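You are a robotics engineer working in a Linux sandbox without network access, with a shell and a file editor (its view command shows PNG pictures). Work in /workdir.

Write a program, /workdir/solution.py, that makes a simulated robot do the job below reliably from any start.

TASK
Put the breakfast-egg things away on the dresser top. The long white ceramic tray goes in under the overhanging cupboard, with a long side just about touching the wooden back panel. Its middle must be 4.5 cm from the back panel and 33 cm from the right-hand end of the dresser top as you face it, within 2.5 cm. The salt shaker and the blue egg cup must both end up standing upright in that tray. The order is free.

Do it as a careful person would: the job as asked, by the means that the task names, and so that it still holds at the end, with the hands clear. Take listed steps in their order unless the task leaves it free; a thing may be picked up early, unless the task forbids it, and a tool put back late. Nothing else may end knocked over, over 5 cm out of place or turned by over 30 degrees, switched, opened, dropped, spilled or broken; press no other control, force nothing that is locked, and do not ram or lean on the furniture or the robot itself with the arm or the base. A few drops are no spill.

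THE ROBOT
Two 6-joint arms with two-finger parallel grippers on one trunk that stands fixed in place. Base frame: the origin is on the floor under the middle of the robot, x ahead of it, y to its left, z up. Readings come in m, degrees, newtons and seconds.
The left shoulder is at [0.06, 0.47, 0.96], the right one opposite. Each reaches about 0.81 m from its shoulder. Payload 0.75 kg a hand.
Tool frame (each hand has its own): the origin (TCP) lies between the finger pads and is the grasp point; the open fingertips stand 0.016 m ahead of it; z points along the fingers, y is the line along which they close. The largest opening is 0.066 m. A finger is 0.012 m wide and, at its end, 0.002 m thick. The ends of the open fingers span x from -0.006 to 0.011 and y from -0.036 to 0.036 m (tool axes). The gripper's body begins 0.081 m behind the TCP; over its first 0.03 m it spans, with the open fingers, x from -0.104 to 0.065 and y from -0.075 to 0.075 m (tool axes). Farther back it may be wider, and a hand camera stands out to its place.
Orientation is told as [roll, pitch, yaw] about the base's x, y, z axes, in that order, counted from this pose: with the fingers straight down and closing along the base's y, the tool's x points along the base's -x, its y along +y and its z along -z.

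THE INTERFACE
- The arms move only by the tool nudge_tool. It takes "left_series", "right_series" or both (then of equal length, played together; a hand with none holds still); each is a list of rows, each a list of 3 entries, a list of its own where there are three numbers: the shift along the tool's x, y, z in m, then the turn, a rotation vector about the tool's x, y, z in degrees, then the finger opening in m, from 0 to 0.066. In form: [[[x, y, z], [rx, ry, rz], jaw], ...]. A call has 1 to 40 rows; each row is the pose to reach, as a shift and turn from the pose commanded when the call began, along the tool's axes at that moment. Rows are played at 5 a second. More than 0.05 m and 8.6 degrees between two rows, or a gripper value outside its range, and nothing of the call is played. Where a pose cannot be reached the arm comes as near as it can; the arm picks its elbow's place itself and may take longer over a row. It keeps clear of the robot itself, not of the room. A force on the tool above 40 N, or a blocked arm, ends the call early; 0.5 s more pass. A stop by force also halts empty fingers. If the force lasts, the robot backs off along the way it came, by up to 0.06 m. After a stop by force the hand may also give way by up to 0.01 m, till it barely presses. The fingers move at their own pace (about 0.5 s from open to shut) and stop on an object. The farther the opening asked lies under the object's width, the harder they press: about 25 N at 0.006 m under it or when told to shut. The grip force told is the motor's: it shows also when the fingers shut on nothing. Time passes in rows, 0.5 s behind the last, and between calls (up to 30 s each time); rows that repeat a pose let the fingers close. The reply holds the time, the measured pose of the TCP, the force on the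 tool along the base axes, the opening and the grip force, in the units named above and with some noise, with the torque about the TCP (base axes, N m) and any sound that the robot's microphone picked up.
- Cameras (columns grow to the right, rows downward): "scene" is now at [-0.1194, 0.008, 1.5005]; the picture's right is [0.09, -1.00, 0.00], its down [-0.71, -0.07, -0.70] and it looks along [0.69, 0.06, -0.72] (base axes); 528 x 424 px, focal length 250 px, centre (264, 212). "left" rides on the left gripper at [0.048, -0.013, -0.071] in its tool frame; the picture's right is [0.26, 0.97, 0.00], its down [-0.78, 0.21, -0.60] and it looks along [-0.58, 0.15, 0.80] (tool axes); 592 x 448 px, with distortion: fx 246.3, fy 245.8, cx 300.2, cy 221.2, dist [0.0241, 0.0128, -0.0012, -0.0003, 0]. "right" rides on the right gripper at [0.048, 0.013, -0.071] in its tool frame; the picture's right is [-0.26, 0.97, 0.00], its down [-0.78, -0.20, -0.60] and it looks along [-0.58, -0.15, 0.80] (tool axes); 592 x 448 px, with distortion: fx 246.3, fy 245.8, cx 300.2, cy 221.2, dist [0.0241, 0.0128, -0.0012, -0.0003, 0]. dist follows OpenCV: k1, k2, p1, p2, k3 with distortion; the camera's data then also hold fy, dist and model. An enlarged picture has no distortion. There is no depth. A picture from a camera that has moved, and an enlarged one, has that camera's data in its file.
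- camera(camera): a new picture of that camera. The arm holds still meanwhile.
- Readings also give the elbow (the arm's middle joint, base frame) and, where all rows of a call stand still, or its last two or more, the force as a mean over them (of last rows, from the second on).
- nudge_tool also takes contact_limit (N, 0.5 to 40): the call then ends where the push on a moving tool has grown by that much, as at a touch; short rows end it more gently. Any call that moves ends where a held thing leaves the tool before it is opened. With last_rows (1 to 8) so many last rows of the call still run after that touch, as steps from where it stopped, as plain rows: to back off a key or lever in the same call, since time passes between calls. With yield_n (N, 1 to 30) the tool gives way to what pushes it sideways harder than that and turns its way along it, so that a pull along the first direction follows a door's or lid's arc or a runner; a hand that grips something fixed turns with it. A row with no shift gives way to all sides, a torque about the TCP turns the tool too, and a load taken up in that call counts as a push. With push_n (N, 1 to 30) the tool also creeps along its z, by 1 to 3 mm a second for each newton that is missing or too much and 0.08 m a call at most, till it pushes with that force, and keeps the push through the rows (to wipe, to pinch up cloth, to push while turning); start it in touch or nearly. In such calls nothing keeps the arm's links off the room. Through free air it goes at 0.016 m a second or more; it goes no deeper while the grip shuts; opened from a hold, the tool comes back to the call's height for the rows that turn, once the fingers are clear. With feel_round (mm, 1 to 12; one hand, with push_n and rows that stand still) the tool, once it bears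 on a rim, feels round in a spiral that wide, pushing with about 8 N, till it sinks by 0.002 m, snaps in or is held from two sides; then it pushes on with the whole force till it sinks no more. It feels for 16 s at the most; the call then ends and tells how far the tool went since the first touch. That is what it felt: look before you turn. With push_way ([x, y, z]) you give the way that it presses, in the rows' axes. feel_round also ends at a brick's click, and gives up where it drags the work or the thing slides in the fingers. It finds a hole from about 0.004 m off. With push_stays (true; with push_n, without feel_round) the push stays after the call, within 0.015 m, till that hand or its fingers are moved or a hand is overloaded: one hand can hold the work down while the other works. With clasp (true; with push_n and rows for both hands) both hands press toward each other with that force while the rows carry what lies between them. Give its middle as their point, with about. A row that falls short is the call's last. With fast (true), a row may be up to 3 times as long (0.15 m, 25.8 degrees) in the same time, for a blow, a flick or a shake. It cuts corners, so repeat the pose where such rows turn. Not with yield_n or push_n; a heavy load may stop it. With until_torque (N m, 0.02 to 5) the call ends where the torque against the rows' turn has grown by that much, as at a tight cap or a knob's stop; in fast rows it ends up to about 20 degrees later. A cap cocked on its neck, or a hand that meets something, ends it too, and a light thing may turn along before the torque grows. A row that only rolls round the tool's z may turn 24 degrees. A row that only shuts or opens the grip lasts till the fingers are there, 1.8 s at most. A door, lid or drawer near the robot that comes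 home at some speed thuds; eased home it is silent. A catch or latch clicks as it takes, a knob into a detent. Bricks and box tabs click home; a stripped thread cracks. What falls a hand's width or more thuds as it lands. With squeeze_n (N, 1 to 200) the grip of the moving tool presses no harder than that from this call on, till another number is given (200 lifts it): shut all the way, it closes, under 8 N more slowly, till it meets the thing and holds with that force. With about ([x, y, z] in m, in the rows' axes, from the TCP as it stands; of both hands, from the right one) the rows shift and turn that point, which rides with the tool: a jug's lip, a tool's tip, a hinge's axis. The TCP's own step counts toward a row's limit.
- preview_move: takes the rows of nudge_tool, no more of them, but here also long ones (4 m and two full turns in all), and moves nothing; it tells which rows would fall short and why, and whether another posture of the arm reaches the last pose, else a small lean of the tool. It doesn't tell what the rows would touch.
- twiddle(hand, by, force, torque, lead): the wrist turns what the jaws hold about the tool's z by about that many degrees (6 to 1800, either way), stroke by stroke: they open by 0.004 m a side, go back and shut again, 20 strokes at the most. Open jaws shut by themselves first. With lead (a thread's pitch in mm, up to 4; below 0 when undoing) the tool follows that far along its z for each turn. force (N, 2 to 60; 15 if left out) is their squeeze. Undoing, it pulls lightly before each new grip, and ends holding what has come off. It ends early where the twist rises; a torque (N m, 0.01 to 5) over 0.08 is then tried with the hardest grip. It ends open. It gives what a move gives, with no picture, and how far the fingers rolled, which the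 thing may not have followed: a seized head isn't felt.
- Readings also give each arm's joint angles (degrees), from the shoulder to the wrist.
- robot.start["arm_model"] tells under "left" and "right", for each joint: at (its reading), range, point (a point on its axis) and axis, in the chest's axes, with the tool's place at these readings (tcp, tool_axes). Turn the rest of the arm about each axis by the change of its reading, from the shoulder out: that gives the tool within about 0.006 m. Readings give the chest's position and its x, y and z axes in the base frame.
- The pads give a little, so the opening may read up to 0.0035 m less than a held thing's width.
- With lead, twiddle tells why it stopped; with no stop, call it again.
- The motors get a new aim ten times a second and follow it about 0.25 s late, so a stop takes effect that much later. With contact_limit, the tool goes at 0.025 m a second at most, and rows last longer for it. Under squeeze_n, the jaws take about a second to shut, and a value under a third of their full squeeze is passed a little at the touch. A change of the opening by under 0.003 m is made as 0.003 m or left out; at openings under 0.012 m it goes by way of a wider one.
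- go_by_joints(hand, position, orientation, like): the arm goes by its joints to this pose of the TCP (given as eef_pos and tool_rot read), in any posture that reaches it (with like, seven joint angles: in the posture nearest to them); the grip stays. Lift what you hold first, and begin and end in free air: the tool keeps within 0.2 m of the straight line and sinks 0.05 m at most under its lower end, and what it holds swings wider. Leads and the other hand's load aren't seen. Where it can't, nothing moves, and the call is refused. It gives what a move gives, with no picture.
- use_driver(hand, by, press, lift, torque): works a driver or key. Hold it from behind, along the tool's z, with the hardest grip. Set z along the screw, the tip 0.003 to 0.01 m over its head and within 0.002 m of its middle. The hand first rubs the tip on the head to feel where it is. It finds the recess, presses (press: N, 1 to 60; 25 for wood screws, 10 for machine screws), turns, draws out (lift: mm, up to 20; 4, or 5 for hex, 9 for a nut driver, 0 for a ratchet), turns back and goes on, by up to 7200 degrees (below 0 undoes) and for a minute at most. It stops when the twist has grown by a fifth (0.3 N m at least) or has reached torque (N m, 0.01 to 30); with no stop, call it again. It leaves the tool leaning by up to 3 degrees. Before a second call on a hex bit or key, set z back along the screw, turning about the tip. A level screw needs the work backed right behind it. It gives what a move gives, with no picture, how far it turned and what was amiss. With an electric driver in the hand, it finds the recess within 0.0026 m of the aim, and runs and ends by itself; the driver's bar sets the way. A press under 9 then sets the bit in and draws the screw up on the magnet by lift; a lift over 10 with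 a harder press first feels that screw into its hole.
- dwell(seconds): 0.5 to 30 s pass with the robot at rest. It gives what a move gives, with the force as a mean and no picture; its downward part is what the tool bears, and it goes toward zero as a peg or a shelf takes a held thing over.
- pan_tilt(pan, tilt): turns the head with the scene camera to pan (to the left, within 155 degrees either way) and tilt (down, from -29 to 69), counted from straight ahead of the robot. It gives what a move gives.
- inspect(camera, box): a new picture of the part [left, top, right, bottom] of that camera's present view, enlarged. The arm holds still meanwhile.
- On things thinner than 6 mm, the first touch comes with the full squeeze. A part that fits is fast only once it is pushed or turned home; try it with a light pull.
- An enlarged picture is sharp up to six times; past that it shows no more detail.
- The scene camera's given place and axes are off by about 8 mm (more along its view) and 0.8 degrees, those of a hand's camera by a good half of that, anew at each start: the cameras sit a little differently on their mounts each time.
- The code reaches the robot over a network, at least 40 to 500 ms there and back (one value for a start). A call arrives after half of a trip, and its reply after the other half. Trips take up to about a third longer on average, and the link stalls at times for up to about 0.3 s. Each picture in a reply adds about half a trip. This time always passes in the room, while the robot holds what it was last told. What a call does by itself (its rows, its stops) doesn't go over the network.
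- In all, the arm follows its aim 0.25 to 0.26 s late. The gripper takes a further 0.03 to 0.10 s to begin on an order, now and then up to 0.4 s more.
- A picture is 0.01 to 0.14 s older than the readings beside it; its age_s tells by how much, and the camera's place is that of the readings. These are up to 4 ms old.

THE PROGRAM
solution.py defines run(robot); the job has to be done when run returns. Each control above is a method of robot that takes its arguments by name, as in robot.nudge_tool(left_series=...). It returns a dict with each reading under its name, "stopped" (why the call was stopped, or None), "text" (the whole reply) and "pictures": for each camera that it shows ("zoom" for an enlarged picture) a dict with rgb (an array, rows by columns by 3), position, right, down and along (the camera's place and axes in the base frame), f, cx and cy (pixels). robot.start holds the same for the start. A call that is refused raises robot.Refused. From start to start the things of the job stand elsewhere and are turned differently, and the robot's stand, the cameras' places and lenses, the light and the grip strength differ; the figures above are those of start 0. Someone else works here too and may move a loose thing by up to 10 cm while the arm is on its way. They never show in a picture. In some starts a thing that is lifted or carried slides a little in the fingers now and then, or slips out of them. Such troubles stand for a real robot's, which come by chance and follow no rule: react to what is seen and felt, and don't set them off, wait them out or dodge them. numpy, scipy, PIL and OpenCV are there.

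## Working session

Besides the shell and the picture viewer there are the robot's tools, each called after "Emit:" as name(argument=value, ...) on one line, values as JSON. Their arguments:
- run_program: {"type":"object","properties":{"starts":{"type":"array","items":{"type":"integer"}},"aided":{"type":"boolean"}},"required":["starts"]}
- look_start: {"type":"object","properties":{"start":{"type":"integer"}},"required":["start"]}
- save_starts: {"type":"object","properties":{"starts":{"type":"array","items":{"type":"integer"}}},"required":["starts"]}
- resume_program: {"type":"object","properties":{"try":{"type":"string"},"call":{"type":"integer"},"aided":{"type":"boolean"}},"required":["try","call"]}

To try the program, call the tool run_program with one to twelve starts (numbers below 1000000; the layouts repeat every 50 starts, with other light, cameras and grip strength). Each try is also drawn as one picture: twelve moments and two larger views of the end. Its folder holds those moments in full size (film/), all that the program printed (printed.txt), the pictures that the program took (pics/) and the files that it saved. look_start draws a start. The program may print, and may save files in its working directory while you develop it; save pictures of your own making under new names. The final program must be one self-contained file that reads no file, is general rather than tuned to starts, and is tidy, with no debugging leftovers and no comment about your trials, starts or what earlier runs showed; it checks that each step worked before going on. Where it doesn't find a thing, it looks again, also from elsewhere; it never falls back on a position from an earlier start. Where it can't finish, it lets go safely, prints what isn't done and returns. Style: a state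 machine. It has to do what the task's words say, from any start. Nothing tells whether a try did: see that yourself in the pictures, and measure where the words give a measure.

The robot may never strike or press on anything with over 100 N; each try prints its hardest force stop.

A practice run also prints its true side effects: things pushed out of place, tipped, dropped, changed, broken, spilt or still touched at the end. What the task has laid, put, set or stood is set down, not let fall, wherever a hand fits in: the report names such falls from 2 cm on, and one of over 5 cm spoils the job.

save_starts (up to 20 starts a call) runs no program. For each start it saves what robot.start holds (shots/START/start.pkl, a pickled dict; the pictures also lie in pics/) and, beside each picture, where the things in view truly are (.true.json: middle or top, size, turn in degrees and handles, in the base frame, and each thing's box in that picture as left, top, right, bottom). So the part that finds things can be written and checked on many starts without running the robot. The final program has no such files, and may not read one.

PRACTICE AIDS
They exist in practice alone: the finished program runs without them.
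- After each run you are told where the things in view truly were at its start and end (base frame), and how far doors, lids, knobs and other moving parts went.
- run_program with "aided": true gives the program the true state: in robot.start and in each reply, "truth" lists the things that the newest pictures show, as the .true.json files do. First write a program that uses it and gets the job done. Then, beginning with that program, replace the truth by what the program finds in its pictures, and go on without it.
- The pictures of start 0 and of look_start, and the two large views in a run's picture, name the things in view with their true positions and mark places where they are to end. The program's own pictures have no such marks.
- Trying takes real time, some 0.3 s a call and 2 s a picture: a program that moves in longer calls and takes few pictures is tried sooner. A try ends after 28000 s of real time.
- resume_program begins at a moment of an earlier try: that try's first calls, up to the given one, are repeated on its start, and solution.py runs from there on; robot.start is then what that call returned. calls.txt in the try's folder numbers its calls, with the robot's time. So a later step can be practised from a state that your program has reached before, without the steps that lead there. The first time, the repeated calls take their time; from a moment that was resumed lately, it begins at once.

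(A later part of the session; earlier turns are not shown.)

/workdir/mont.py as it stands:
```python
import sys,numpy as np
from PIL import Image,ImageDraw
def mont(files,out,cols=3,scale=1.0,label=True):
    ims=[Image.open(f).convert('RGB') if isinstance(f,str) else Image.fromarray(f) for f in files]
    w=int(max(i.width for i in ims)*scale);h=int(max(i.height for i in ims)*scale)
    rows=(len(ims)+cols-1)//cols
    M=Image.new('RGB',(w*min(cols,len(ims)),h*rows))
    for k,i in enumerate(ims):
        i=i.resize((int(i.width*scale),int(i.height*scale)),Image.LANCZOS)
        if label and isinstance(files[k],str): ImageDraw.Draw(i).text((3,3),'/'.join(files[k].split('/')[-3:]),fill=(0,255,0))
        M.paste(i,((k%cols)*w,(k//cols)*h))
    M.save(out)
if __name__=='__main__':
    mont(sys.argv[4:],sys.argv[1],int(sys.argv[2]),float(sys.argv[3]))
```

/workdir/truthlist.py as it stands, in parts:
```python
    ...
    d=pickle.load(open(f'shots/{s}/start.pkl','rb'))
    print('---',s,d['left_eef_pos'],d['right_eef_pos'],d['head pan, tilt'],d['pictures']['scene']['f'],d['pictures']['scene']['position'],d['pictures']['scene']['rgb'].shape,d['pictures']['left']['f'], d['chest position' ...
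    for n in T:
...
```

```bash
cd /workdir; cat > dev/p0_head.py <<'E'
"""Stand the salt shaker and the egg cup in the tray and put the tray against the back panel.

Lengths are in metres and, unless a name says otherwise, in the robot's base frame.
"""
import itertools
from dataclasses import dataclass, field, replace

import cv2
import numpy as np
from scipy import ndimage
from scipy.spatial.transform import Rotation

UP = np.array([0.0, 0.0, 1.0])


class Setback(Exception):
    """A step did not work out; the state machine recovers and looks at the scene again."""


def unit(vector):
    return vector / np.linalg.norm(vector, axis=-1, keepdims=True)


def rot_z(angle):
    c, s = np.cos(angle), np.sin(angle)
    o, i = np.zeros_like(c), np.ones_like(c)
    return np.stack([c, -s, o, s, c, o, o, o, i], -1).reshape(np.shape(c) + (3, 3))


def rot_y(angle):
    c, s = np.cos(angle), np.sin(angle)
    o, i = np.zeros_like(c), np.ones_like(c)
    return np.stack([c, o, s, o, i, o, -s, o, c], -1).reshape(np.shape(c) + (3, 3))


def rot_of(vector):
    return Rotation.from_rotvec(vector).as_matrix()


def vector_of(rotation):
    return Rotation.from_matrix(rotation).as_rotvec()


def heading(azimuth):
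    return np.array([np.cos(azimuth), np.sin(azimuth), 0.0])


E
cat > dev/p1_arm.py <<'E'
# ---------------------------------------------------------------------------------------------
# Arms
# ---------------------------------------------------------------------------------------------

SHOULDER = {"left": np.array([0.06, 0.47, 0.96]), "right": np.array([0.06, -0.47, 0.96])}
UPPER_ARM, FOREARM, HAND_LENGTH = 0.3059, 0.3, 0.1997
FINGERS_DOWN = np.diag([-1.0, 1.0, -1.0])
OPEN = 0.066
ROW_TIME = 0.2


@dataclass
class Pose:
    """A place and its axes (the columns of rot)."""

    pos: np.ndarray
    rot: np.ndarray

    def apply(self, points):
        return points @ self.rot.T + self.pos

    def local(self, points):
        return (points - self.pos) @ self.rot

    def then(self, other):
        return Pose(self.apply(other.pos), self.rot @ other.rot)

    def inverse(self):
        return Pose(-self.rot.T @ self.pos, self.rot.T)

    def shifted(self, shift):
        return Pose(self.pos + shift, self.rot)

    def toward(self, other, share):
        turn = vector_of(self.rot.T @ other.rot)
        return Pose(self.pos + share * (other.pos - self.pos), self.rot @ rot_of(share * turn))

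    def distance(self, other):
        """The length and the angle of the way to another pose."""
        return np.linalg.norm(other.pos - self.pos), np.linalg.norm(vector_of(self.rot.T @ other.rot))


def tool_axes(azimuth, pitch):
    """Fingers pointing along azimuth, pitch below the level, closing along a level line."""
    return rot_z(azimuth) @ rot_y(pitch + np.pi / 2)


def joints_of(side, pose):
    """Waist, upper arm's lean, elbow's bend, forearm roll, wrist pitch and wrist roll."""
    wrist = pose.pos - HAND_LENGTH * pose.rot[:, 2] - SHOULDER[side]
    cosine = (wrist @ wrist - UPPER_ARM**2 - FOREARM**2) / (2 * UPPER_ARM * FOREARM)
    bend = np.arccos(np.clip(cosine, -1, 1))
    waist = np.arctan2(wrist[1], wrist[0])
    lean = np.arctan2(np.hypot(wrist[0], wrist[1]), wrist[2]) - np.arctan2(
        FOREARM * np.sin(bend), UPPER_ARM + FOREARM * np.cos(bend))
    rest = (rot_z(waist) @ rot_y(lean + bend)).T @ pose.rot
    return np.array([waist, lean, bend, np.arctan2(rest[1, 2], rest[0, 2]),
                     np.arccos(np.clip(rest[2, 2], -1, 1)), np.arctan2(rest[2, 1], -rest[2, 0])])


def chain_of(side, joints):
    """The elbow, the wrist and the tool's pose at these joint angles."""
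    waist, lean, bend, roll, pitch, twist = joints
    upper, fore = rot_z(waist) @ rot_y(lean), rot_z(waist) @ rot_y(lean + bend)
    elbow = SHOULDER[side] + UPPER_ARM * upper[:, 2]
    wrist = elbow + FOREARM * fore[:, 2]
    rot = fore @ rot_z(roll) @ rot_y(pitch) @ rot_z(twist)
    return elbow, wrist, Pose(wrist + HAND_LENGTH * rot[:, 2], rot)


def friction_lag(joints):
    """Reading less command of each joint while it rises (first row) and falls (second row)."""
    shoulder = 1.7 + 1.6 * np.sin(joints[1])
    return np.radians([[-0.2, 0.05, -0.12, -0.28, -0.37, -0.28], [0.2, shoulder, 1.2, 0.28, 0.45, 0.28]])


class Link:
    """Calls the robot and keeps its newest readings."""

    def __init__(self, robot):
        self.robot = robot
        self.readings = dict(robot.start)

    def call(self, control, **arguments):
        try:
            reply = getattr(self.robot, control)(**arguments)
        except self.robot.Refused as refusal:
            raise Setback(f"{control} was refused: {refusal}") from refusal
        self.readings.update(reply)
        return reply


class Arm:
    """One arm. Its commands lead each joint by its friction lag, so the tool keeps to the path."""

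    def __init__(self, link, side):
        self.link, self.side = link, side
        self.jaw = OPEN
        self.aim = self.pose()
        self.lag_bias = np.zeros((2, 6))

    def reading(self, name):
        return self.link.readings[f"{self.side}_{name}"]

    def pose(self):
        turn = Rotation.from_euler("xyz", self.reading("tool_rot"), degrees=True).as_matrix()
        return Pose(np.array(self.reading("eef_pos"), float), turn @ FINGERS_DOWN)

    def gap(self):
        return self.reading("finger_gap")

    def take_over(self):
        """Command the present pose, so that the commanded pose is known from here on."""
        self.aim = self.pose()
        self.link.call("go_by_joints", hand=self.side, position=list(self.reading("eef_pos")),
                       orientation=list(self.reading("tool_rot")), like=list(self.reading("joint angles")))

    def grip(self, jaw, **options):
        self.jaw = jaw
        self._play([self.aim] * 3, **options)

    def move(self, *waypoints, speed=0.1, within=None):
        """Go through the poses in straight lines and, if asked, trim the last one to a distance."""
        self._follow(waypoints, speed)
        for _ in range(3 if within else 0):
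            if self.pose().distance(waypoints[-1])[0] <= within:
                break
            self._follow(waypoints[-1:], min(speed, 0.03))

    def _follow(self, waypoints, speed):
        path = [self.pose()]
        for goal in waypoints:
            begin = path[-1]
            length, angle = begin.distance(goal)
            seconds = 1.4 * max(length / speed, angle / (4.0 * speed))
            count = int(np.ceil(seconds / ROW_TIME)) + 1
            shares = (1 - np.cos(np.pi * np.arange(1, count + 1) / count)) / 2
            path += [begin.toward(goal, share) for share in shares]
        wanted = np.unwrap([joints_of(self.side, pose) for pose in path], axis=0)
        reached, command = wanted[0].copy(), joints_of(self.side, self.aim)
        way, run, aims = np.zeros(6, int), np.zeros(6), []
        for joints in wanted[1:]:
            step = joints - reached
            moves = np.abs(step) > np.radians(0.04)
            new_way = np.where(moves, step < 0, way).astype(int)
            run = np.where(new_way == way, run, 0) + np.abs(step) * moves
            way = new_way
            lag = (friction_lag(joints) + self.lag_bias)[way, np.arange(6)]
            command = np.where(moves, joints - lag, command)
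            reached = np.where(moves, joints, reached)
            aims.append(chain_of(self.side, command)[2])
        self._play(aims + aims[-1:])
        miss = (joints_of(self.side, self.pose()) - wanted[-1] + np.pi) % (2 * np.pi) - np.pi
        learnt = self.lag_bias[way, np.arange(6)] + 0.6 * miss * (run > 0)
        self.lag_bias[way, np.arange(6)] = np.clip(learnt, -np.radians(0.7), np.radians(0.7))

    def _play(self, aims, **options):
        steps, last = [], self.aim
        for aim in aims:
            length, angle = last.distance(aim)
            parts = int(max(length / 0.045, angle / np.radians(8))) + 1
            steps += [last.toward(aim, (k + 1) / parts) for k in range(parts)]
            last = aim
        for first in range(0, len(steps), 40):
            batch = steps[first:first + 40]
            rows = [[self.aim.local(aim.pos).tolist(),
                     np.degrees(vector_of(self.aim.rot.T @ aim.rot)).tolist(), self.jaw] for aim in batch]
            reply = self.link.call("nudge_tool", **{f"{self.side}_series": rows}, **options)
            if reply["stopped"]:
                self.aim = self.pose()
                raise Setback(f"the {self.side} arm was {reply['stopped']}")
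            self.aim = batch[-1]


E
cat > dev/exlib.py <<'E'
import pickle
rad=np.radians
def radial(h,p):
    d=np.array(p)[:2]-SHOULDER[h][:2]; return np.arctan2(d[1],d[0])
def P(p,az,pitch): return Pose(np.array(p,float),tool_axes(az,rad(pitch)))
class X:
    def __init__(s,robot):
        s.robot=robot; s.link=Link(robot); s.arm={h:Arm(s.link,h) for h in SHOULDER}; s.log=[]; s.T={}
        s.upd()
        for a in s.arm.values(): a.take_over()
    def upd(s):
        for t in s.link.readings.get('truth',[]): s.T[t['name']]=t
    def truth(s,n): s.upd(); return np.array(s.T[n]['centre'])
    def go(s,h,*w,**kw):
        a=s.arm[h]
        try: a.move(*w,**kw)
        except Setback as e: print('SETBACK',e)
        q=a.pose()
        print(h,'go',w[-1].pos.round(3),'err',((q.pos-w[-1].pos)*1000).round(1),np.degrees(vector_of(q.rot@w[-1].rot.T)).round(1),'bend %.0f'%np.degrees(joints_of(h,q)[2]),'F',a.reading('force'),'t',s.link.readings['time_s'])
    def grip(s,h,j,**kw):
        a=s.arm[h]
        try: a.grip(j,**kw)
        except Setback as e: print('SETBACK',e)
        print(h,'grip',j,a.gap(),a.reading('grasp_force'))
    def pic(s,cam,tag,box=None):
        r=s.link.call('camera',camera=cam) if box is None else s.link.call('inspect',camera=cam,box=[float(b) for b in box])
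        pic=r['pictures'][cam if box is None else 'zoom']; s.upd()
        s.log.append(dict(cam=cam,tag=tag,pic=pic,box=box,truth=dict(s.T),r={k:v for k,v in s.link.readings.items() if k not in('pictures','arm_model','truth')}))
        return pic
    def zoom_at(s,full,p,half,tag):
        d=np.array(p)-full['position']; z=d@full['along']; u=full['cx']+full['f']*(d@full['right'])/z; v=full['cy']+full['f']*(d@full['down'])/z
        w=half*full['f']/z
        return s.pic('scene',tag,[u-w*1.245,v-w,u+w*1.245,v+w])
    def save(s): pickle.dump(s.log,open('log.pkl','wb'))
E
cat > dev/ex4.py <<'E'
def run(robot):
    x=X(robot)
    T=x.truth('boiled potato dish'); S=x.truth('salt shaker'); C=x.truth('egg cup')
    x.go('left',P([0.26,0.55,1.08],0,80),speed=0.15); x.go('right',P([0.26,-0.45,1.08],0,80),speed=0.15)
    x.link.call('pan_tilt',pan=-15,tilt=35)
    full=x.pic('scene','full')
    for nm,O in (('tray',T),('salt',S),('cup',C)): x.zoom_at(full,O,0.1 if nm=='tray' else 0.06,nm)
    # gripper silhouettes
    c=np.array([0.33,-0.36,1.15]); v=unit(c-full['position'])
    z=unit(np.array([0,0,-1.])+v*v[2]); 
    for nm,R in (('alongx',np.stack([-v,np.cross(z,-v),z],1)),('alongy',np.stack([np.cross(v,z),v,z],1))):
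        x.go('right',Pose(c+z*0.07,R),within=0.002)
        for j in (0.066,0.02):
            x.grip('right',j); x.zoom_at(full,c,0.14,nm)
    x.grip('right',0.066)
    x.go('right',P([0.3,-0.3,1.08],0.5,60))
    for O,zz,nm in ((S,0.945,'salt'),(C,0.928,'cup')):
        az=radial('right',O); G=P([O[0],O[1],zz],az,50); back=-G.rot[:,2]
        x.go('right',G.shifted(back*0.12),within=0.002); x.pic('right',nm)
        x.go('right',G.shifted(back*0.05),speed=0.05,within=0.0015); x.pic('right',nm)
        x.go('right',G,speed=0.04,within=0.0015); x.pic('right',nm)
        x.grip('right',0.0,squeeze_n=15); x.pic('right',nm+'held')
        x.go('right',G.shifted(UP*0.035),speed=0.04); x.pic('right',nm+'held')
        O2=x.truth('salt shaker' if nm=='salt' else 'egg cup'); print(x.T['salt shaker' if nm=='salt' else 'egg cup'],x.arm['right'].pose().pos,x.arm['right'].gap())
        slot=T+[0,0.045 if nm=='salt' else -0.05,0]; D=P([slot[0],slot[1],zz+0.007],radial('right',slot)*0.8,50)
        x.go('right',D.shifted(UP*0.03-heading(radial('right',slot))*0.06),speed=0.06,within=0.002); x.pic('right',nm+'near')
        x.go('right',D.shifted(UP*0.03),speed=0.05,within=0.002); x.pic('right',nm+'over')
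        print(x.T['salt shaker' if nm=='salt' else 'egg cup'],x.arm['right'].pose().pos,x.arm['right'].gap())
        x.go('right',D,speed=0.03,within=0.002); x.pic('right',nm+'down')
        print(x.T['salt shaker' if nm=='salt' else 'egg cup'],x.arm['right'].pose().pos,x.arm['right'].gap())
        x.grip('right',0.066); x.pic('right',nm+'free')
        x.go('right',D.shifted(-D.rot[:,2]*0.08),speed=0.05); x.pic('right',nm+'left')
        print(x.T['salt shaker' if nm=='salt' else 'egg cup'],x.arm['right'].pose().pos,x.arm['right'].gap())
        x.go('right',P([0.33,-0.12,1.06],0.7,55))
    x.go('right',P([0.26,-0.45,1.08],0,80),speed=0.15)
    x.zoom_at(full,T,0.1,'loaded')
    x.save()
E
cat dev/p0_head.py dev/p1_arm.py dev/exlib.py dev/ex4.py > solution.py
```

```text
(no output)
```

Emit:
run_program(starts=[17], aided=true)

```text
start 17: the program ran to its end; ended at 193 s after 85 calls; force stops 0; side effects: egg cup tipped; picture: runs/006_start17/film.png
truly, at the start (base frame, m): boiled potato dish middle [0.36, 0.062, 0.902], turned 0.0 degrees; dresser top top [0.536, 0.4, 0.89], turned -90.0 degrees; salt shaker middle [0.39, -0.154, 0.934], turned -171.0 degrees; egg cup middle [0.541, -0.094, 0.916], turned -13.0 degrees; right dresser drawer middle [0.476, 0.1, 0.774], slid to 0.0 (shut 0.0, open 0.272); wine glass middle [0.601, 0.132, 1.334], turned -103.0 degrees; wine glass middle [0.602, -0.068, 1.334], turned -81.0 degrees; wine glass middle [0.598, 0.032, 1.334], turned -77.0 degrees; wine glass middle [0.601, 0.242, 1.334], turned -104.0 degrees
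truly, at the end (base frame, m): boiled potato dish middle [0.36, 0.062, 0.902], turned 0.0 degrees; dresser top top [0.536, 0.4, 0.89], turned -90.0 degrees; salt shaker middle [0.356, 0.109, 0.939], turned -163.0 degrees; egg cup middle [0.496, -0.108, 0.912], turned -68.0 degrees; pasta caddy lid middle [0.647, 0.526, 1.015], turned to -0.0 degrees (shut 0.0, open 100.0); left dresser drawer middle [0.476, 0.7, 0.774], slid to 0.0 (shut 0.0, open 0.272); sugar caddy lid middle [0.648, 0.676, 0.995], turned to -0.0 degrees (shut 0.0, open 100.0); pasta caddy middle [0.65, 0.526, 0.95], turned -90.0 degrees; tea caddy lid middle [0.647, 0.376, 0.995], turned to -0.0 degrees (shut 0.0, open 100.0); sugar caddy middle [0.65, 0.676, 0.94], turned -90.0 degrees
truly, parts that move: right dresser drawer slides from 0 (shut) to 272 (open) mm: 0 at the start, 0 to 0 on the way, 0 at the end; pasta caddy lid turns from 0 (shut) to 100 (open) degrees: -0 at the start, -0 to -0 on the way, -0 at the end; left dresser drawer slides from 0 (shut) to 272 (open) mm: 0 at the start, 0 to 0 on the way, 0 at the end; sugar caddy lid turns from 0 (shut) to 100 (open) degrees: -0 at the start, -0 to -0 on the way, -0 at the end; tea caddy lid turns from 0 (shut) to 100 (open) degrees: -0 at the start, -0 to -0 on the way, -0 at the end
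': [0.919, 1.008]} [0.3601 0.1063 0.9812] 0.0358
right go [0.36  0.107 0.952] err [0.9 0.5 4.6] [ 0.6 -0.4 -0.2] bend 52 F [-3.3, -9.3, 4.8] t 106.0
{'name': 'salt shaker', 'centre': [0.356, 0.109, 0.939], 'size': [0.042, 0.042, 0.088], 'yaw': -163.0, 'tilt': 0, 'foot_top_z': [0.895, 0.983]} [0.3609 0.1075 0.9566] 0.0358
right grip 0.066 0.0659 0.1
right go [0.327 0.068 1.013] err [-0.7 -1.3  1.4] [-0.2  0.3 -0.1] bend 62 F [9.2, 19.7, 0.7] t 113.6
{'name': 'salt shaker', 'centre': [0.356, 0.109, 0.939], 'size': [0.042, 0.042, 0.088], 'yaw': -163.0, 'tilt': 0, 'foot_top_z': [0.895, 0.983]} [0.3263 0.0663 1.0147] 0.0659
right go [ 0.33 -0.12  1.06] err [-1.9  0.5  1.3] [0.1 0.1 0.4] bend 91 F [8.3, 12.9, 2.3] t 118.6
right go [ 0.48  -0.142  1.02 ] err [0.1 0.7 0.6] [ 0.2 -0.2  0.1] bend 82 F [11.6, 8.5, -0.6] t 124.4
right go [ 0.516 -0.114  0.966] err [ 0.6 -0.5  0.9] [ 0.1 -0.2 -0.1] bend 76 F [-1.0, 0.2, -9.8] t 130.5
right go [ 0.541 -0.094  0.928] err [-0.1  2.  12.2] [ 1.5  0.  -1.2] bend 69 F [-8.5, -3.8, 13.5] t 141.4
right grip 0.0 0.0 16.7
right go [ 0.541 -0.094  0.963] err [-1.6 -1.7 -3.1] [-1.2 -0.3  0.7] bend 67 F [-0.1, -0.4, -9.8] t 150.7
{'name': 'egg cup', 'centre': [0.496, -0.108, 0.912], 'size': [0.046, 0.046, 0.052], 'yaw': -68.0, 'tilt': 87, 'foot_top_z': [0.883, 0.94]} [ 0.5394 -0.0957  0.9599] 0.0
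right go [ 0.328 -0.039  0.965] err [ 1.8 -0.6  0.3] [-0.1 -0.1 -0.3] bend 94 F [0.6, -0.4, -9.7] t 163.6
right go [0.36  0.012 0.965] err [-0.5  1.  -0.5] [-0.1  0.1  0.1] bend 78 F [3.3, 5.0, -5.4] t 169.5
{'name': 'egg cup', 'centre': [0.496, -0.108, 0.912], 'size': [0.046, 0.046, 0.052], 'yaw': -68.0, 'tilt': 87, 'foot_top_z': [0.883, 0.94]} [0.3595 0.013  0.9645] 0.0
right go [0.36  0.012 0.935] err [ 0.4 -0.6  0.8] [ 0.1 -0.1 -0.3] bend 81 F [8.1, 11.7, -4.6] t 174.7
{'name': 'egg cup', 'centre': [0.496, -0.108, 0.912], 'size': [0.046, 0.046, 0.052], 'yaw': -68.0, 'tilt': 87, 'foot_top_z': [0.883, 0.94]} [0.3604 0.0114 0.9358] 0.0
right grip 0.066 0.0659 0.0
right go [ 0.325 -0.025  0.996] err [ 0.3  0.1 -0.2] [ 0.3 -0.2 -0. ] bend 88 F [8.3, 15.5, -1.4] t 183.1
{'name': 'egg cup', 'centre': [0.496, -0.108, 0.912], 'size': [0.046, 0.046, 0.052], 'yaw': -68.0, 'tilt': 87, 'foot_top_z': [0.883, 0.94]} [ 0.3249 -0.0252  0.9961] 0.0659
right go [ 0.33 -0.12  1.06] err [-1.1  0.3 -1.4] [-0.   0.3  0.2] bend 92 F [7.7, 11.9, 1.3] t 187.2
right go [ 0.26 -0.45  1.08] err [-0.4  0.6  1. ] [ 0.2 -0.2  0.4] bend 108 F [5.8, 1.7, -2.8] t 191.9
```

```bash
cd /workdir; head -20 runs/006_start17/printed.txt | cut -c1-220; python3 mont.py m.png 4 0.67 $(ls runs/006_start17/pics/*right.png | tail -n +2 | head -16);  python3 mont.py m2.png 3 1 $(ls runs/006_start17/pics/*zoom.png)
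```

```text
left go [0.26 0.55 1.08] err [0.7 0.  3.2] [ 0.1 -0.5 -0.1] bend 105 F [-7.4, -5.4, -8.9] t 7.9
right go [ 0.26 -0.45  1.08] err [0.  0.7 0.2] [ 0.1 -0.2  0.2] bend 108 F [7.8, 2.7, 9.4] t 12.5
right go [ 0.299 -0.337  1.092] err [ 0.8  0.3 -0. ] [-0.2 -0.2 -0.1] bend 85 F [3.9, -2.0, 6.6] t 24.2
right grip 0.066 0.0659 0.0
right grip 0.02 0.0202 0.1
right go [ 0.299 -0.337  1.092] err [-1.5 -0.9  0.7] [ 0.2 -0.   0. ] bend 85 F [6.0, 2.7, -1.4] t 36.3
right grip 0.066 0.0659 0.1
right grip 0.02 0.0198 0.0
right grip 0.066 0.0656 0.0
right go [ 0.3  -0.3   1.08] err [-1.1  0.8 -2.6] [-0.   0.6 -0.1] bend 109 F [6.7, 8.4, 7.4] t 57.0
right go [ 0.334 -0.207  1.037] err [-0.4 -0.3 -1.1] [-0.1  0.   0.1] bend 112 F [-0.9, -2.5, 5.6] t 60.1
right go [ 0.367 -0.176  0.983] err [ 1.  -0.3  1. ] [-0.  -0.3 -0.1] bend 111 F [0.1, -2.2, 4.1] t 66.0
right go [ 0.39  -0.154  0.945] err [ 0.  -0.5  0. ] [-0.1 -0.1 -0.1] bend 108 F [-8.6, -8.4, 0.5] t 70.1
right grip 0.0 0.0365 12.0
right go [ 0.39  -0.154  0.98 ] err [-0.1 -1.2 -1.9] [-0.8 -0.3  0.8] bend 105 F [-0.8, 1.5, -11.7] t 77.5
{'name': 'salt shaker', 'centre': [0.386, -0.154, 0.967], 'size': [0.042, 0.042, 0.088], 'yaw': -168.0, 'tilt': 1, 'foot_top_z': [0.922, 1.011]} [ 0.3899 -0.1552  0.9781] 0.0365
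right go [0.332 0.054 0.982] err [ 0.2 -0.2 -1.3] [-0.   0.1 -0.2] bend 70 F [3.1, 5.0, -5.9] t 88.7
right go [0.36  0.107 0.982] err [ 0.1 -0.7 -0.8] [-0.3 -0.2  0.3] bend 48 F [12.0, 27.6, 1.7] t 96.8
{'name': 'salt shaker', 'centre': [0.355, 0.107, 0.963], 'size': [0.042, 0.042, 0.088], 'yaw': -163.0, 'tilt': 2, 'foot_top_z': [0.919, 1.008]} [0.3601 0.1063 0.9812] 0.0358
right go [0.36  0.107 0.952] err [0.9 0.5 4.6] [ 0.6 -0.4 -0.2] bend 52 F [-3.3, -9.3, 4.8] t 106.0
```

View /workdir/m.png

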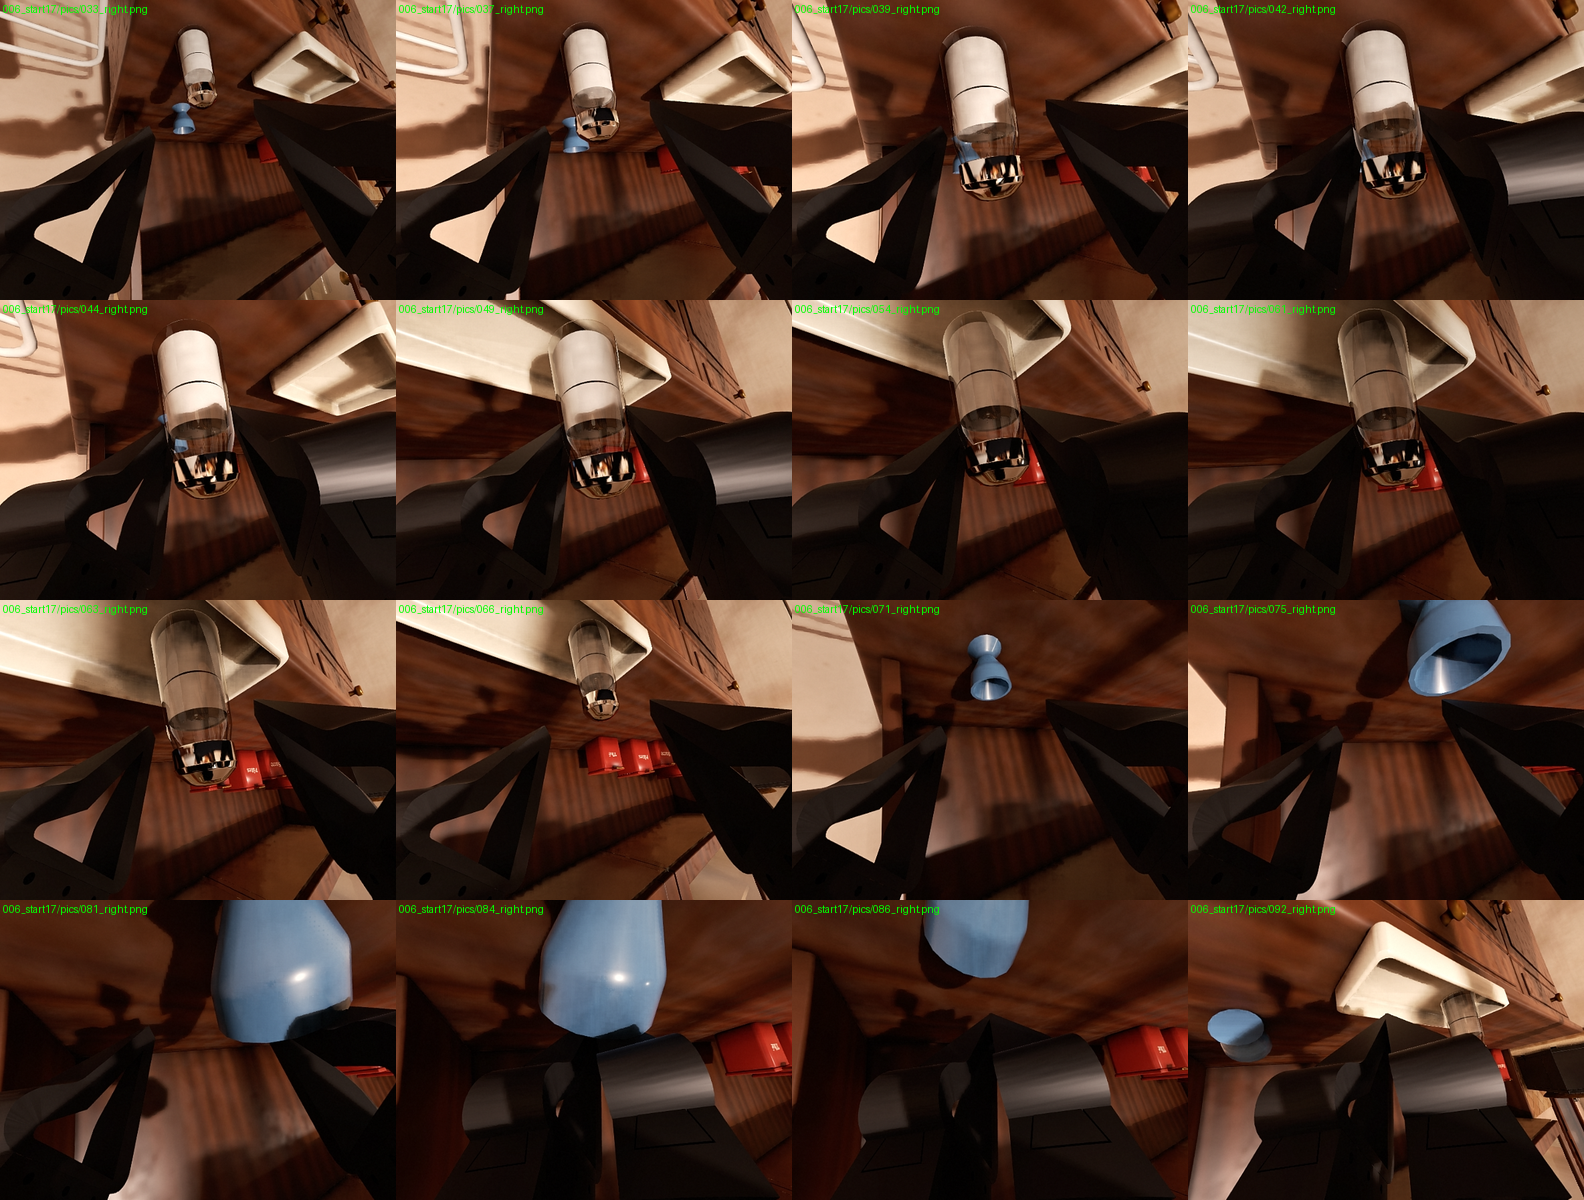

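View /workdir/m2.png

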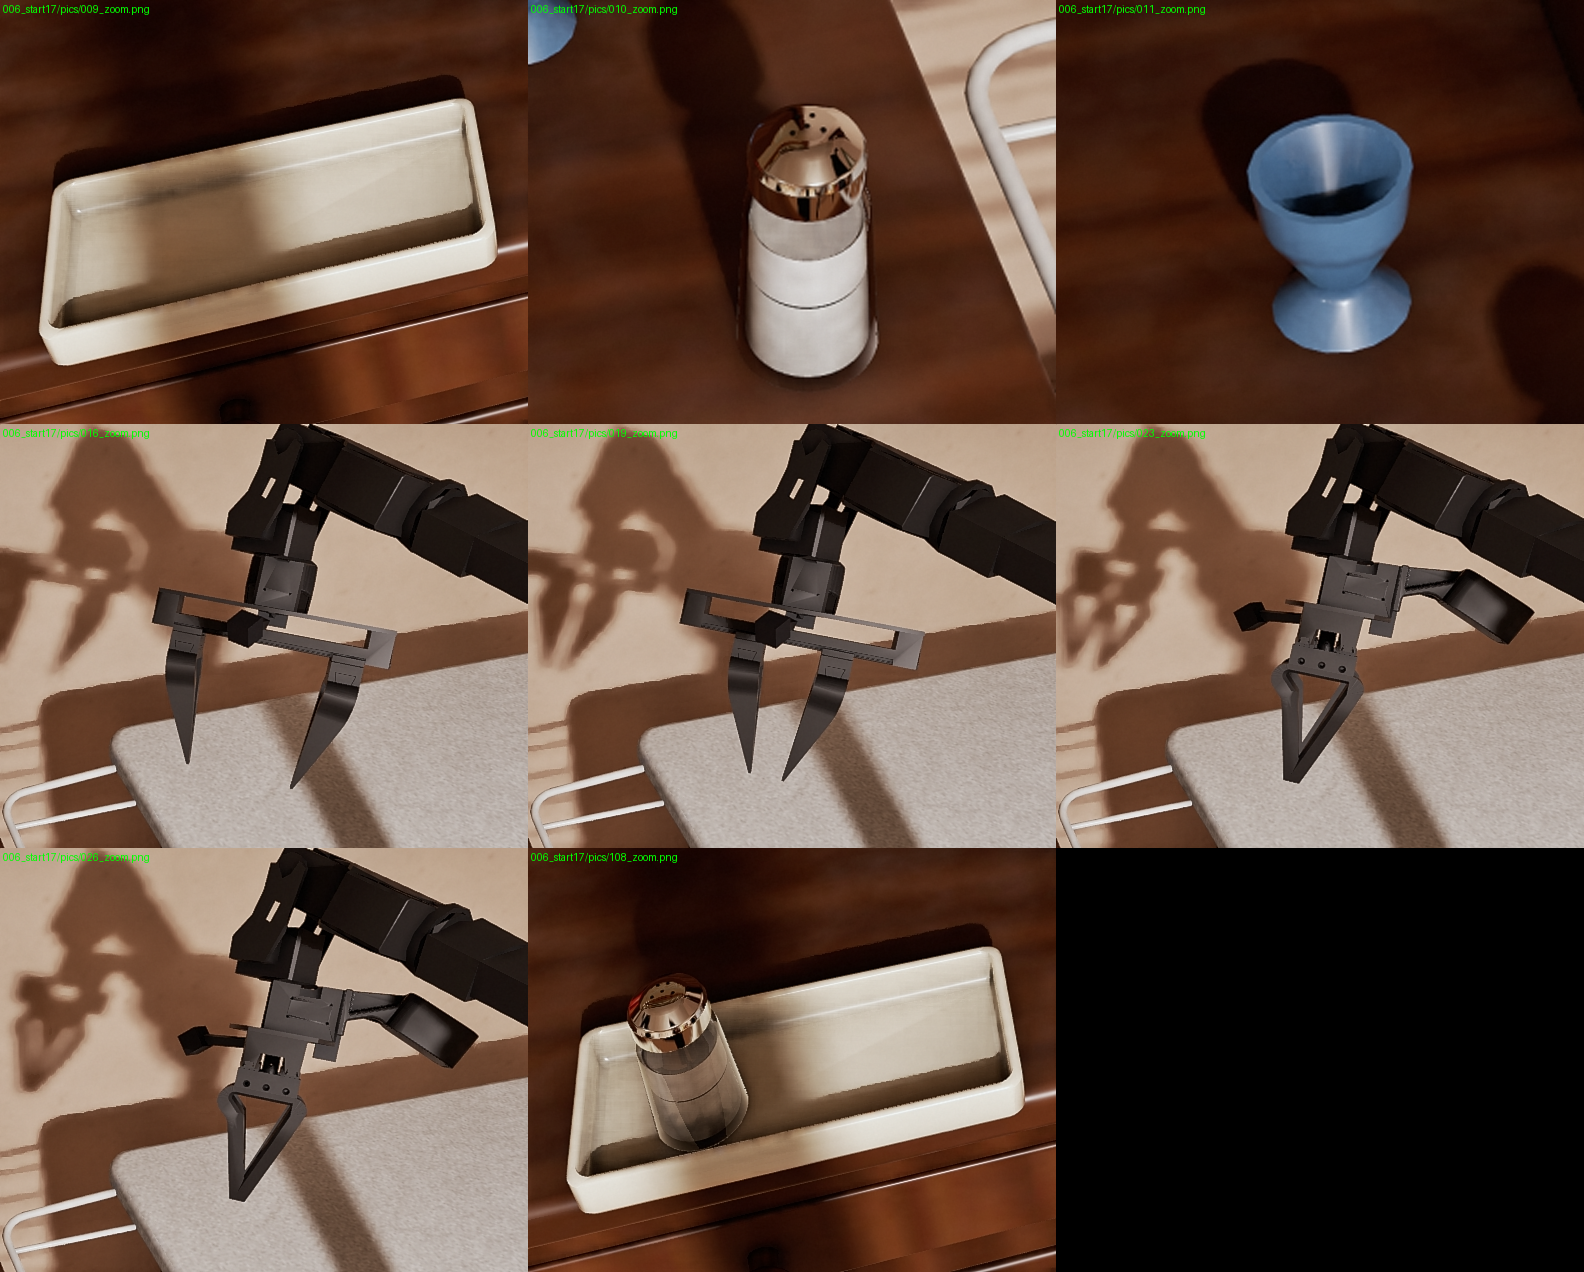

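```bash
cd /workdir; cat > t.py <<'E'
import pickle,sys
exec(open('dev/p0_head.py').read()+open('dev/p1_arm.py').read())
from mont import mont
L=pickle.load(open('runs/006_start17/log.pkl','rb'))
def proj(pic,X):
    d=X-pic['position']; z=d@pic['along']; return pic['cx']+pic['f']*(d@pic['right'])/z, pic['cy']+pic['f']*(d@pic['down'])/z
out=[]
for e in L:
    if e['tag'] in('alongx','alongy') and e['r']['right_finger_gap']>0.05:
        r=e['r']; T=Pose(np.array(r['right_eef_pos']),Rotation.from_euler('xyz',r['right_tool_rot'],degrees=True).as_matrix()@FINGERS_DOWN)
        a,z=np.meshgrid(np.arange(-0.13,0.11,1/3000),np.arange(-0.24,0.04,1/3000))
        X=np.stack([a*0,a,z],-1) if e['tag']=='alongx' else np.stack([a,a*0,z],-1)
        u,v=proj(e['pic'],T.apply(X)); im=cv2.remap(e['pic']['rgb'],u.astype('f4'),v.astype('f4'),cv2.INTER_CUBIC)
        im=(255*(im/255)**0.6).astype('u1')
        for k in np.arange(-0.12,0.11,0.02): c=int((k+0.13)*3000); im[::3,c]=(0,255,0); cv2.putText(im,'%d'%round(k*1000),(c+2,12),0,0.4,(0,0,255))
        for k in np.arange(-0.24,0.04,0.02): c=int((k+0.24)*3000); im[c,::3]=(0,255,0); cv2.putText(im,'%d'%round(k*1000),(2,c+12),0,0.4,(0,0,255))
        out.append(im)
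mont(out,'m.png',2)
E
python3 t.py
```

```text
(no output)
```

View /workdir/m.png

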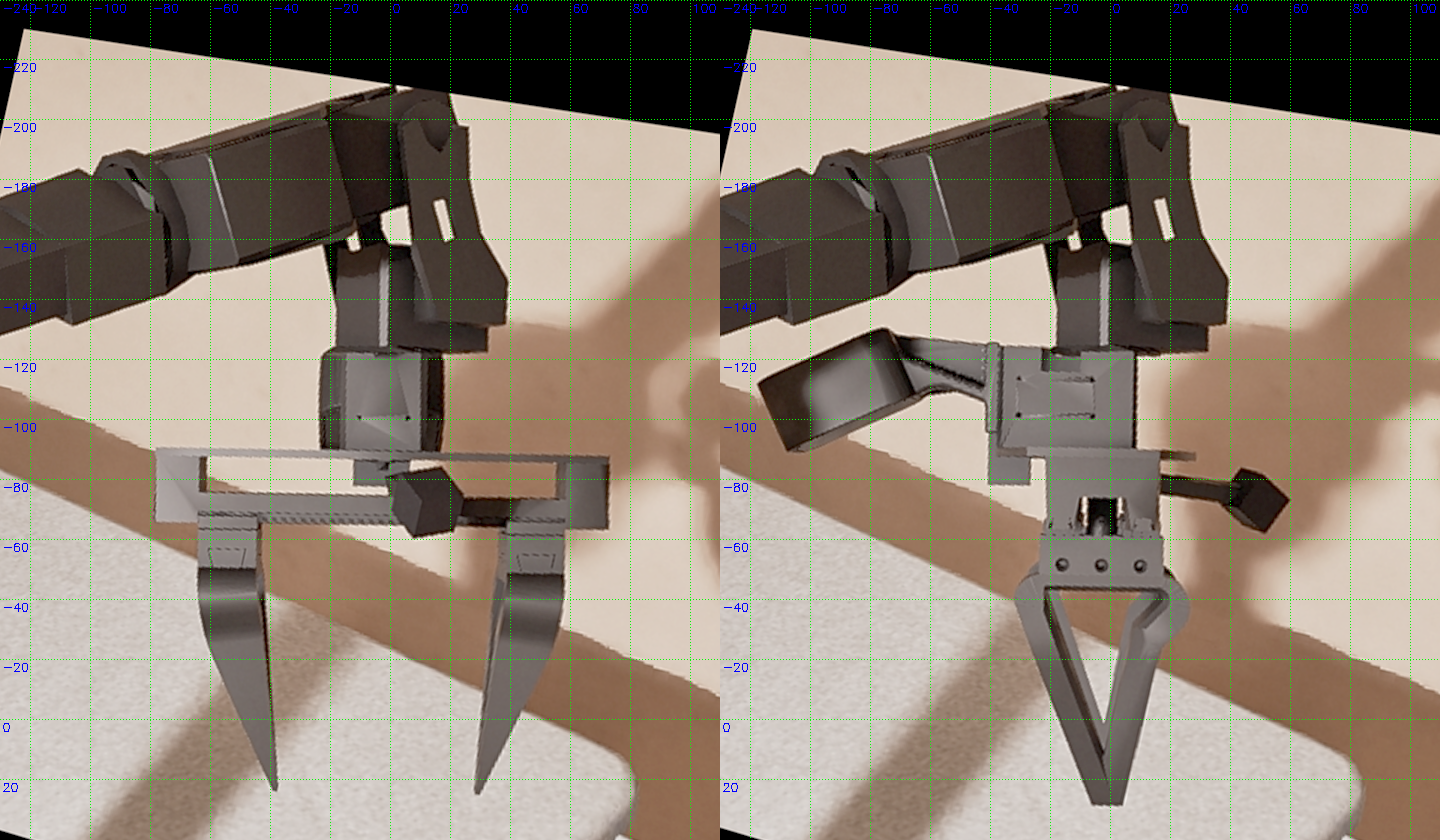

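```bash
cd /workdir; cat > dev/ex5.py <<'E'
def run(robot):
    x=X(robot); TR='boiled potato dish'
    T=x.truth(TR); mode='pinch' if T[0]>0.38 else 'push'
    x.go('left',P([0.26,0.55,1.08],0,80),speed=0.2); x.go('right',P([0.26,-0.45,1.08],0,80),speed=0.2)
    x.link.call('pan_tilt',pan=4,tilt=38)
    full=x.pic('scene','full'); x.zoom_at(full,[0.53,0.1,0.92],0.36,'survey')
    x.pic('left','finger'); x.pic('right','finger')
    def show(n): t=x.T[n]; print('   ',n,t['centre'],t['yaw'],t['tilt'])
    x.go('right',P([0.3,-0.3,1.08],0.5,60),speed=0.2)
    for n,zz,nm,s in (('salt shaker',0.948,'salt',0.042),('egg cup',0.930,'cup',-0.048)):
        def G(): O=x.truth(n); return P([O[0],O[1],zz],radial('right',O),52)
        back=-G().rot[:,2]
        x.go('right',G().shifted(back*0.13)); x.pic('right',nm)
        for k in range(3):
            g=G(); x.go('right',g.shifted(back*0.07),speed=0.08,within=0.002); x.pic('right',nm)
            if g.distance(G())[0]<0.005: break
            print('moved'); show(n)
        x.go('right',g,speed=0.05,within=0.002); x.pic('right',nm)
        x.grip('right',0.0,squeeze_n=20); x.pic('right',nm+'held')
        x.go('right',g.shifted(UP*0.04),speed=0.05); x.pic('right',nm+'held'); show(n)
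        T=x.truth(TR); slot=T+[0,s,0]; D=P([slot[0],slot[1],zz+0.007],radial('right',slot)*0.9,52)
        x.go('right',D.shifted(UP*0.035-heading(radial('right',slot))*0.07),speed=0.08); x.pic('right',nm+'near')
        x.go('right',D.shifted(UP*0.035),speed=0.05,within=0.002); x.pic('right',nm+'over'); show(n)
        D=P([slot[0],slot[1],zz+0.007],radial('right',slot)*0.9,52); dz=x.T[n]['centre'][2]-x.T[n]['size'][2]/2-0.895
        D=x.arm['right'].pose().shifted(-UP*dz)
        x.go('right',D,speed=0.03); x.pic('right',nm+'down'); show(n)
        x.grip('right',0.06)
        x.go('right',D.shifted(-D.rot[:,2]*0.08),speed=0.05); x.pic('right',nm+'left'); show(n)
        x.grip('right',0.066)
        x.go('right',P([0.33,-0.12,1.06],0.7,55),speed=0.15)
    x.go('right',P([0.26,-0.45,1.08],0,80),speed=0.2)
    x.zoom_at(full,[0.53,0.1,0.92],0.36,'survey')
    T=x.truth(TR); gy=x.T['dresser top']['top'][1]-0.3
    def st(): x.pic('left','drag'); show(TR); print('    tcp',x.arm['left'].pose().pos, x.arm['left'].gap())
    if mode=='pinch':
        g=P([T[0]-0.012,T[1]+0.097,0.918],0,45)
        x.grip('left',0.032)
        x.go('left',g.shifted([-0.04,0,0.12]),speed=0.2); x.pic('left','tray')
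        x.go('left',g.shifted([-0.03,0,0.045]),within=0.002); x.pic('left','tray'); show(TR)
        x.go('left',g,speed=0.04,within=0.002); st()
        x.grip('left',0.0,squeeze_n=200); st()
        g=g.shifted([0,gy-T[1],0]); x.go('left',g,speed=0.05); st()
        for k in range(4):
            g=g.shifted([(0.715-T[0])/4,0,0]); x.go('left',g,speed=0.05); st()
        x.zoom_at(full,[0.53,0.1,0.92],0.36,'surveyarm')
        x.grip('left',0.03); st()
        x.go('left',g.shifted([-0.03,0,0.06]),speed=0.05); st()
    else:
        g=P([T[0]-0.0425-0.016-0.02,T[1],0.914],0,42)
        x.go('left',g.shifted([-0.02,0.05,0.14]),speed=0.2); x.pic('left','tray')
        x.go('left',g.shifted([-0.02,0,0.05]),within=0.002); x.pic('left','tray')
        x.go('left',g,speed=0.04,within=0.002); st()
        for k in range(6):
            g=g.shifted([(0.72-T[0]+0.02)/6,0,0]); x.go('left',g,speed=0.05); st()
        x.zoom_at(full,[0.53,0.1,0.92],0.36,'surveyarm')
        x.go('left',g.shifted([-0.06,0,0.04]),speed=0.05); st()
    x.go('left',P([0.45,0.22,1.08],0,55),speed=0.15); x.go('left',P([0.26,0.55,1.08],0,80),speed=0.2)
    x.zoom_at(full,[0.53,0.1,0.92],0.36,'survey'); x.zoom_at(full,x.truth(TR)+[0,0,0.03],0.11,'end')
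    x.save()
E
cat dev/p0_head.py dev/p1_arm.py dev/exlib.py dev/ex5.py > solution.py
```

```text
(no output)
```

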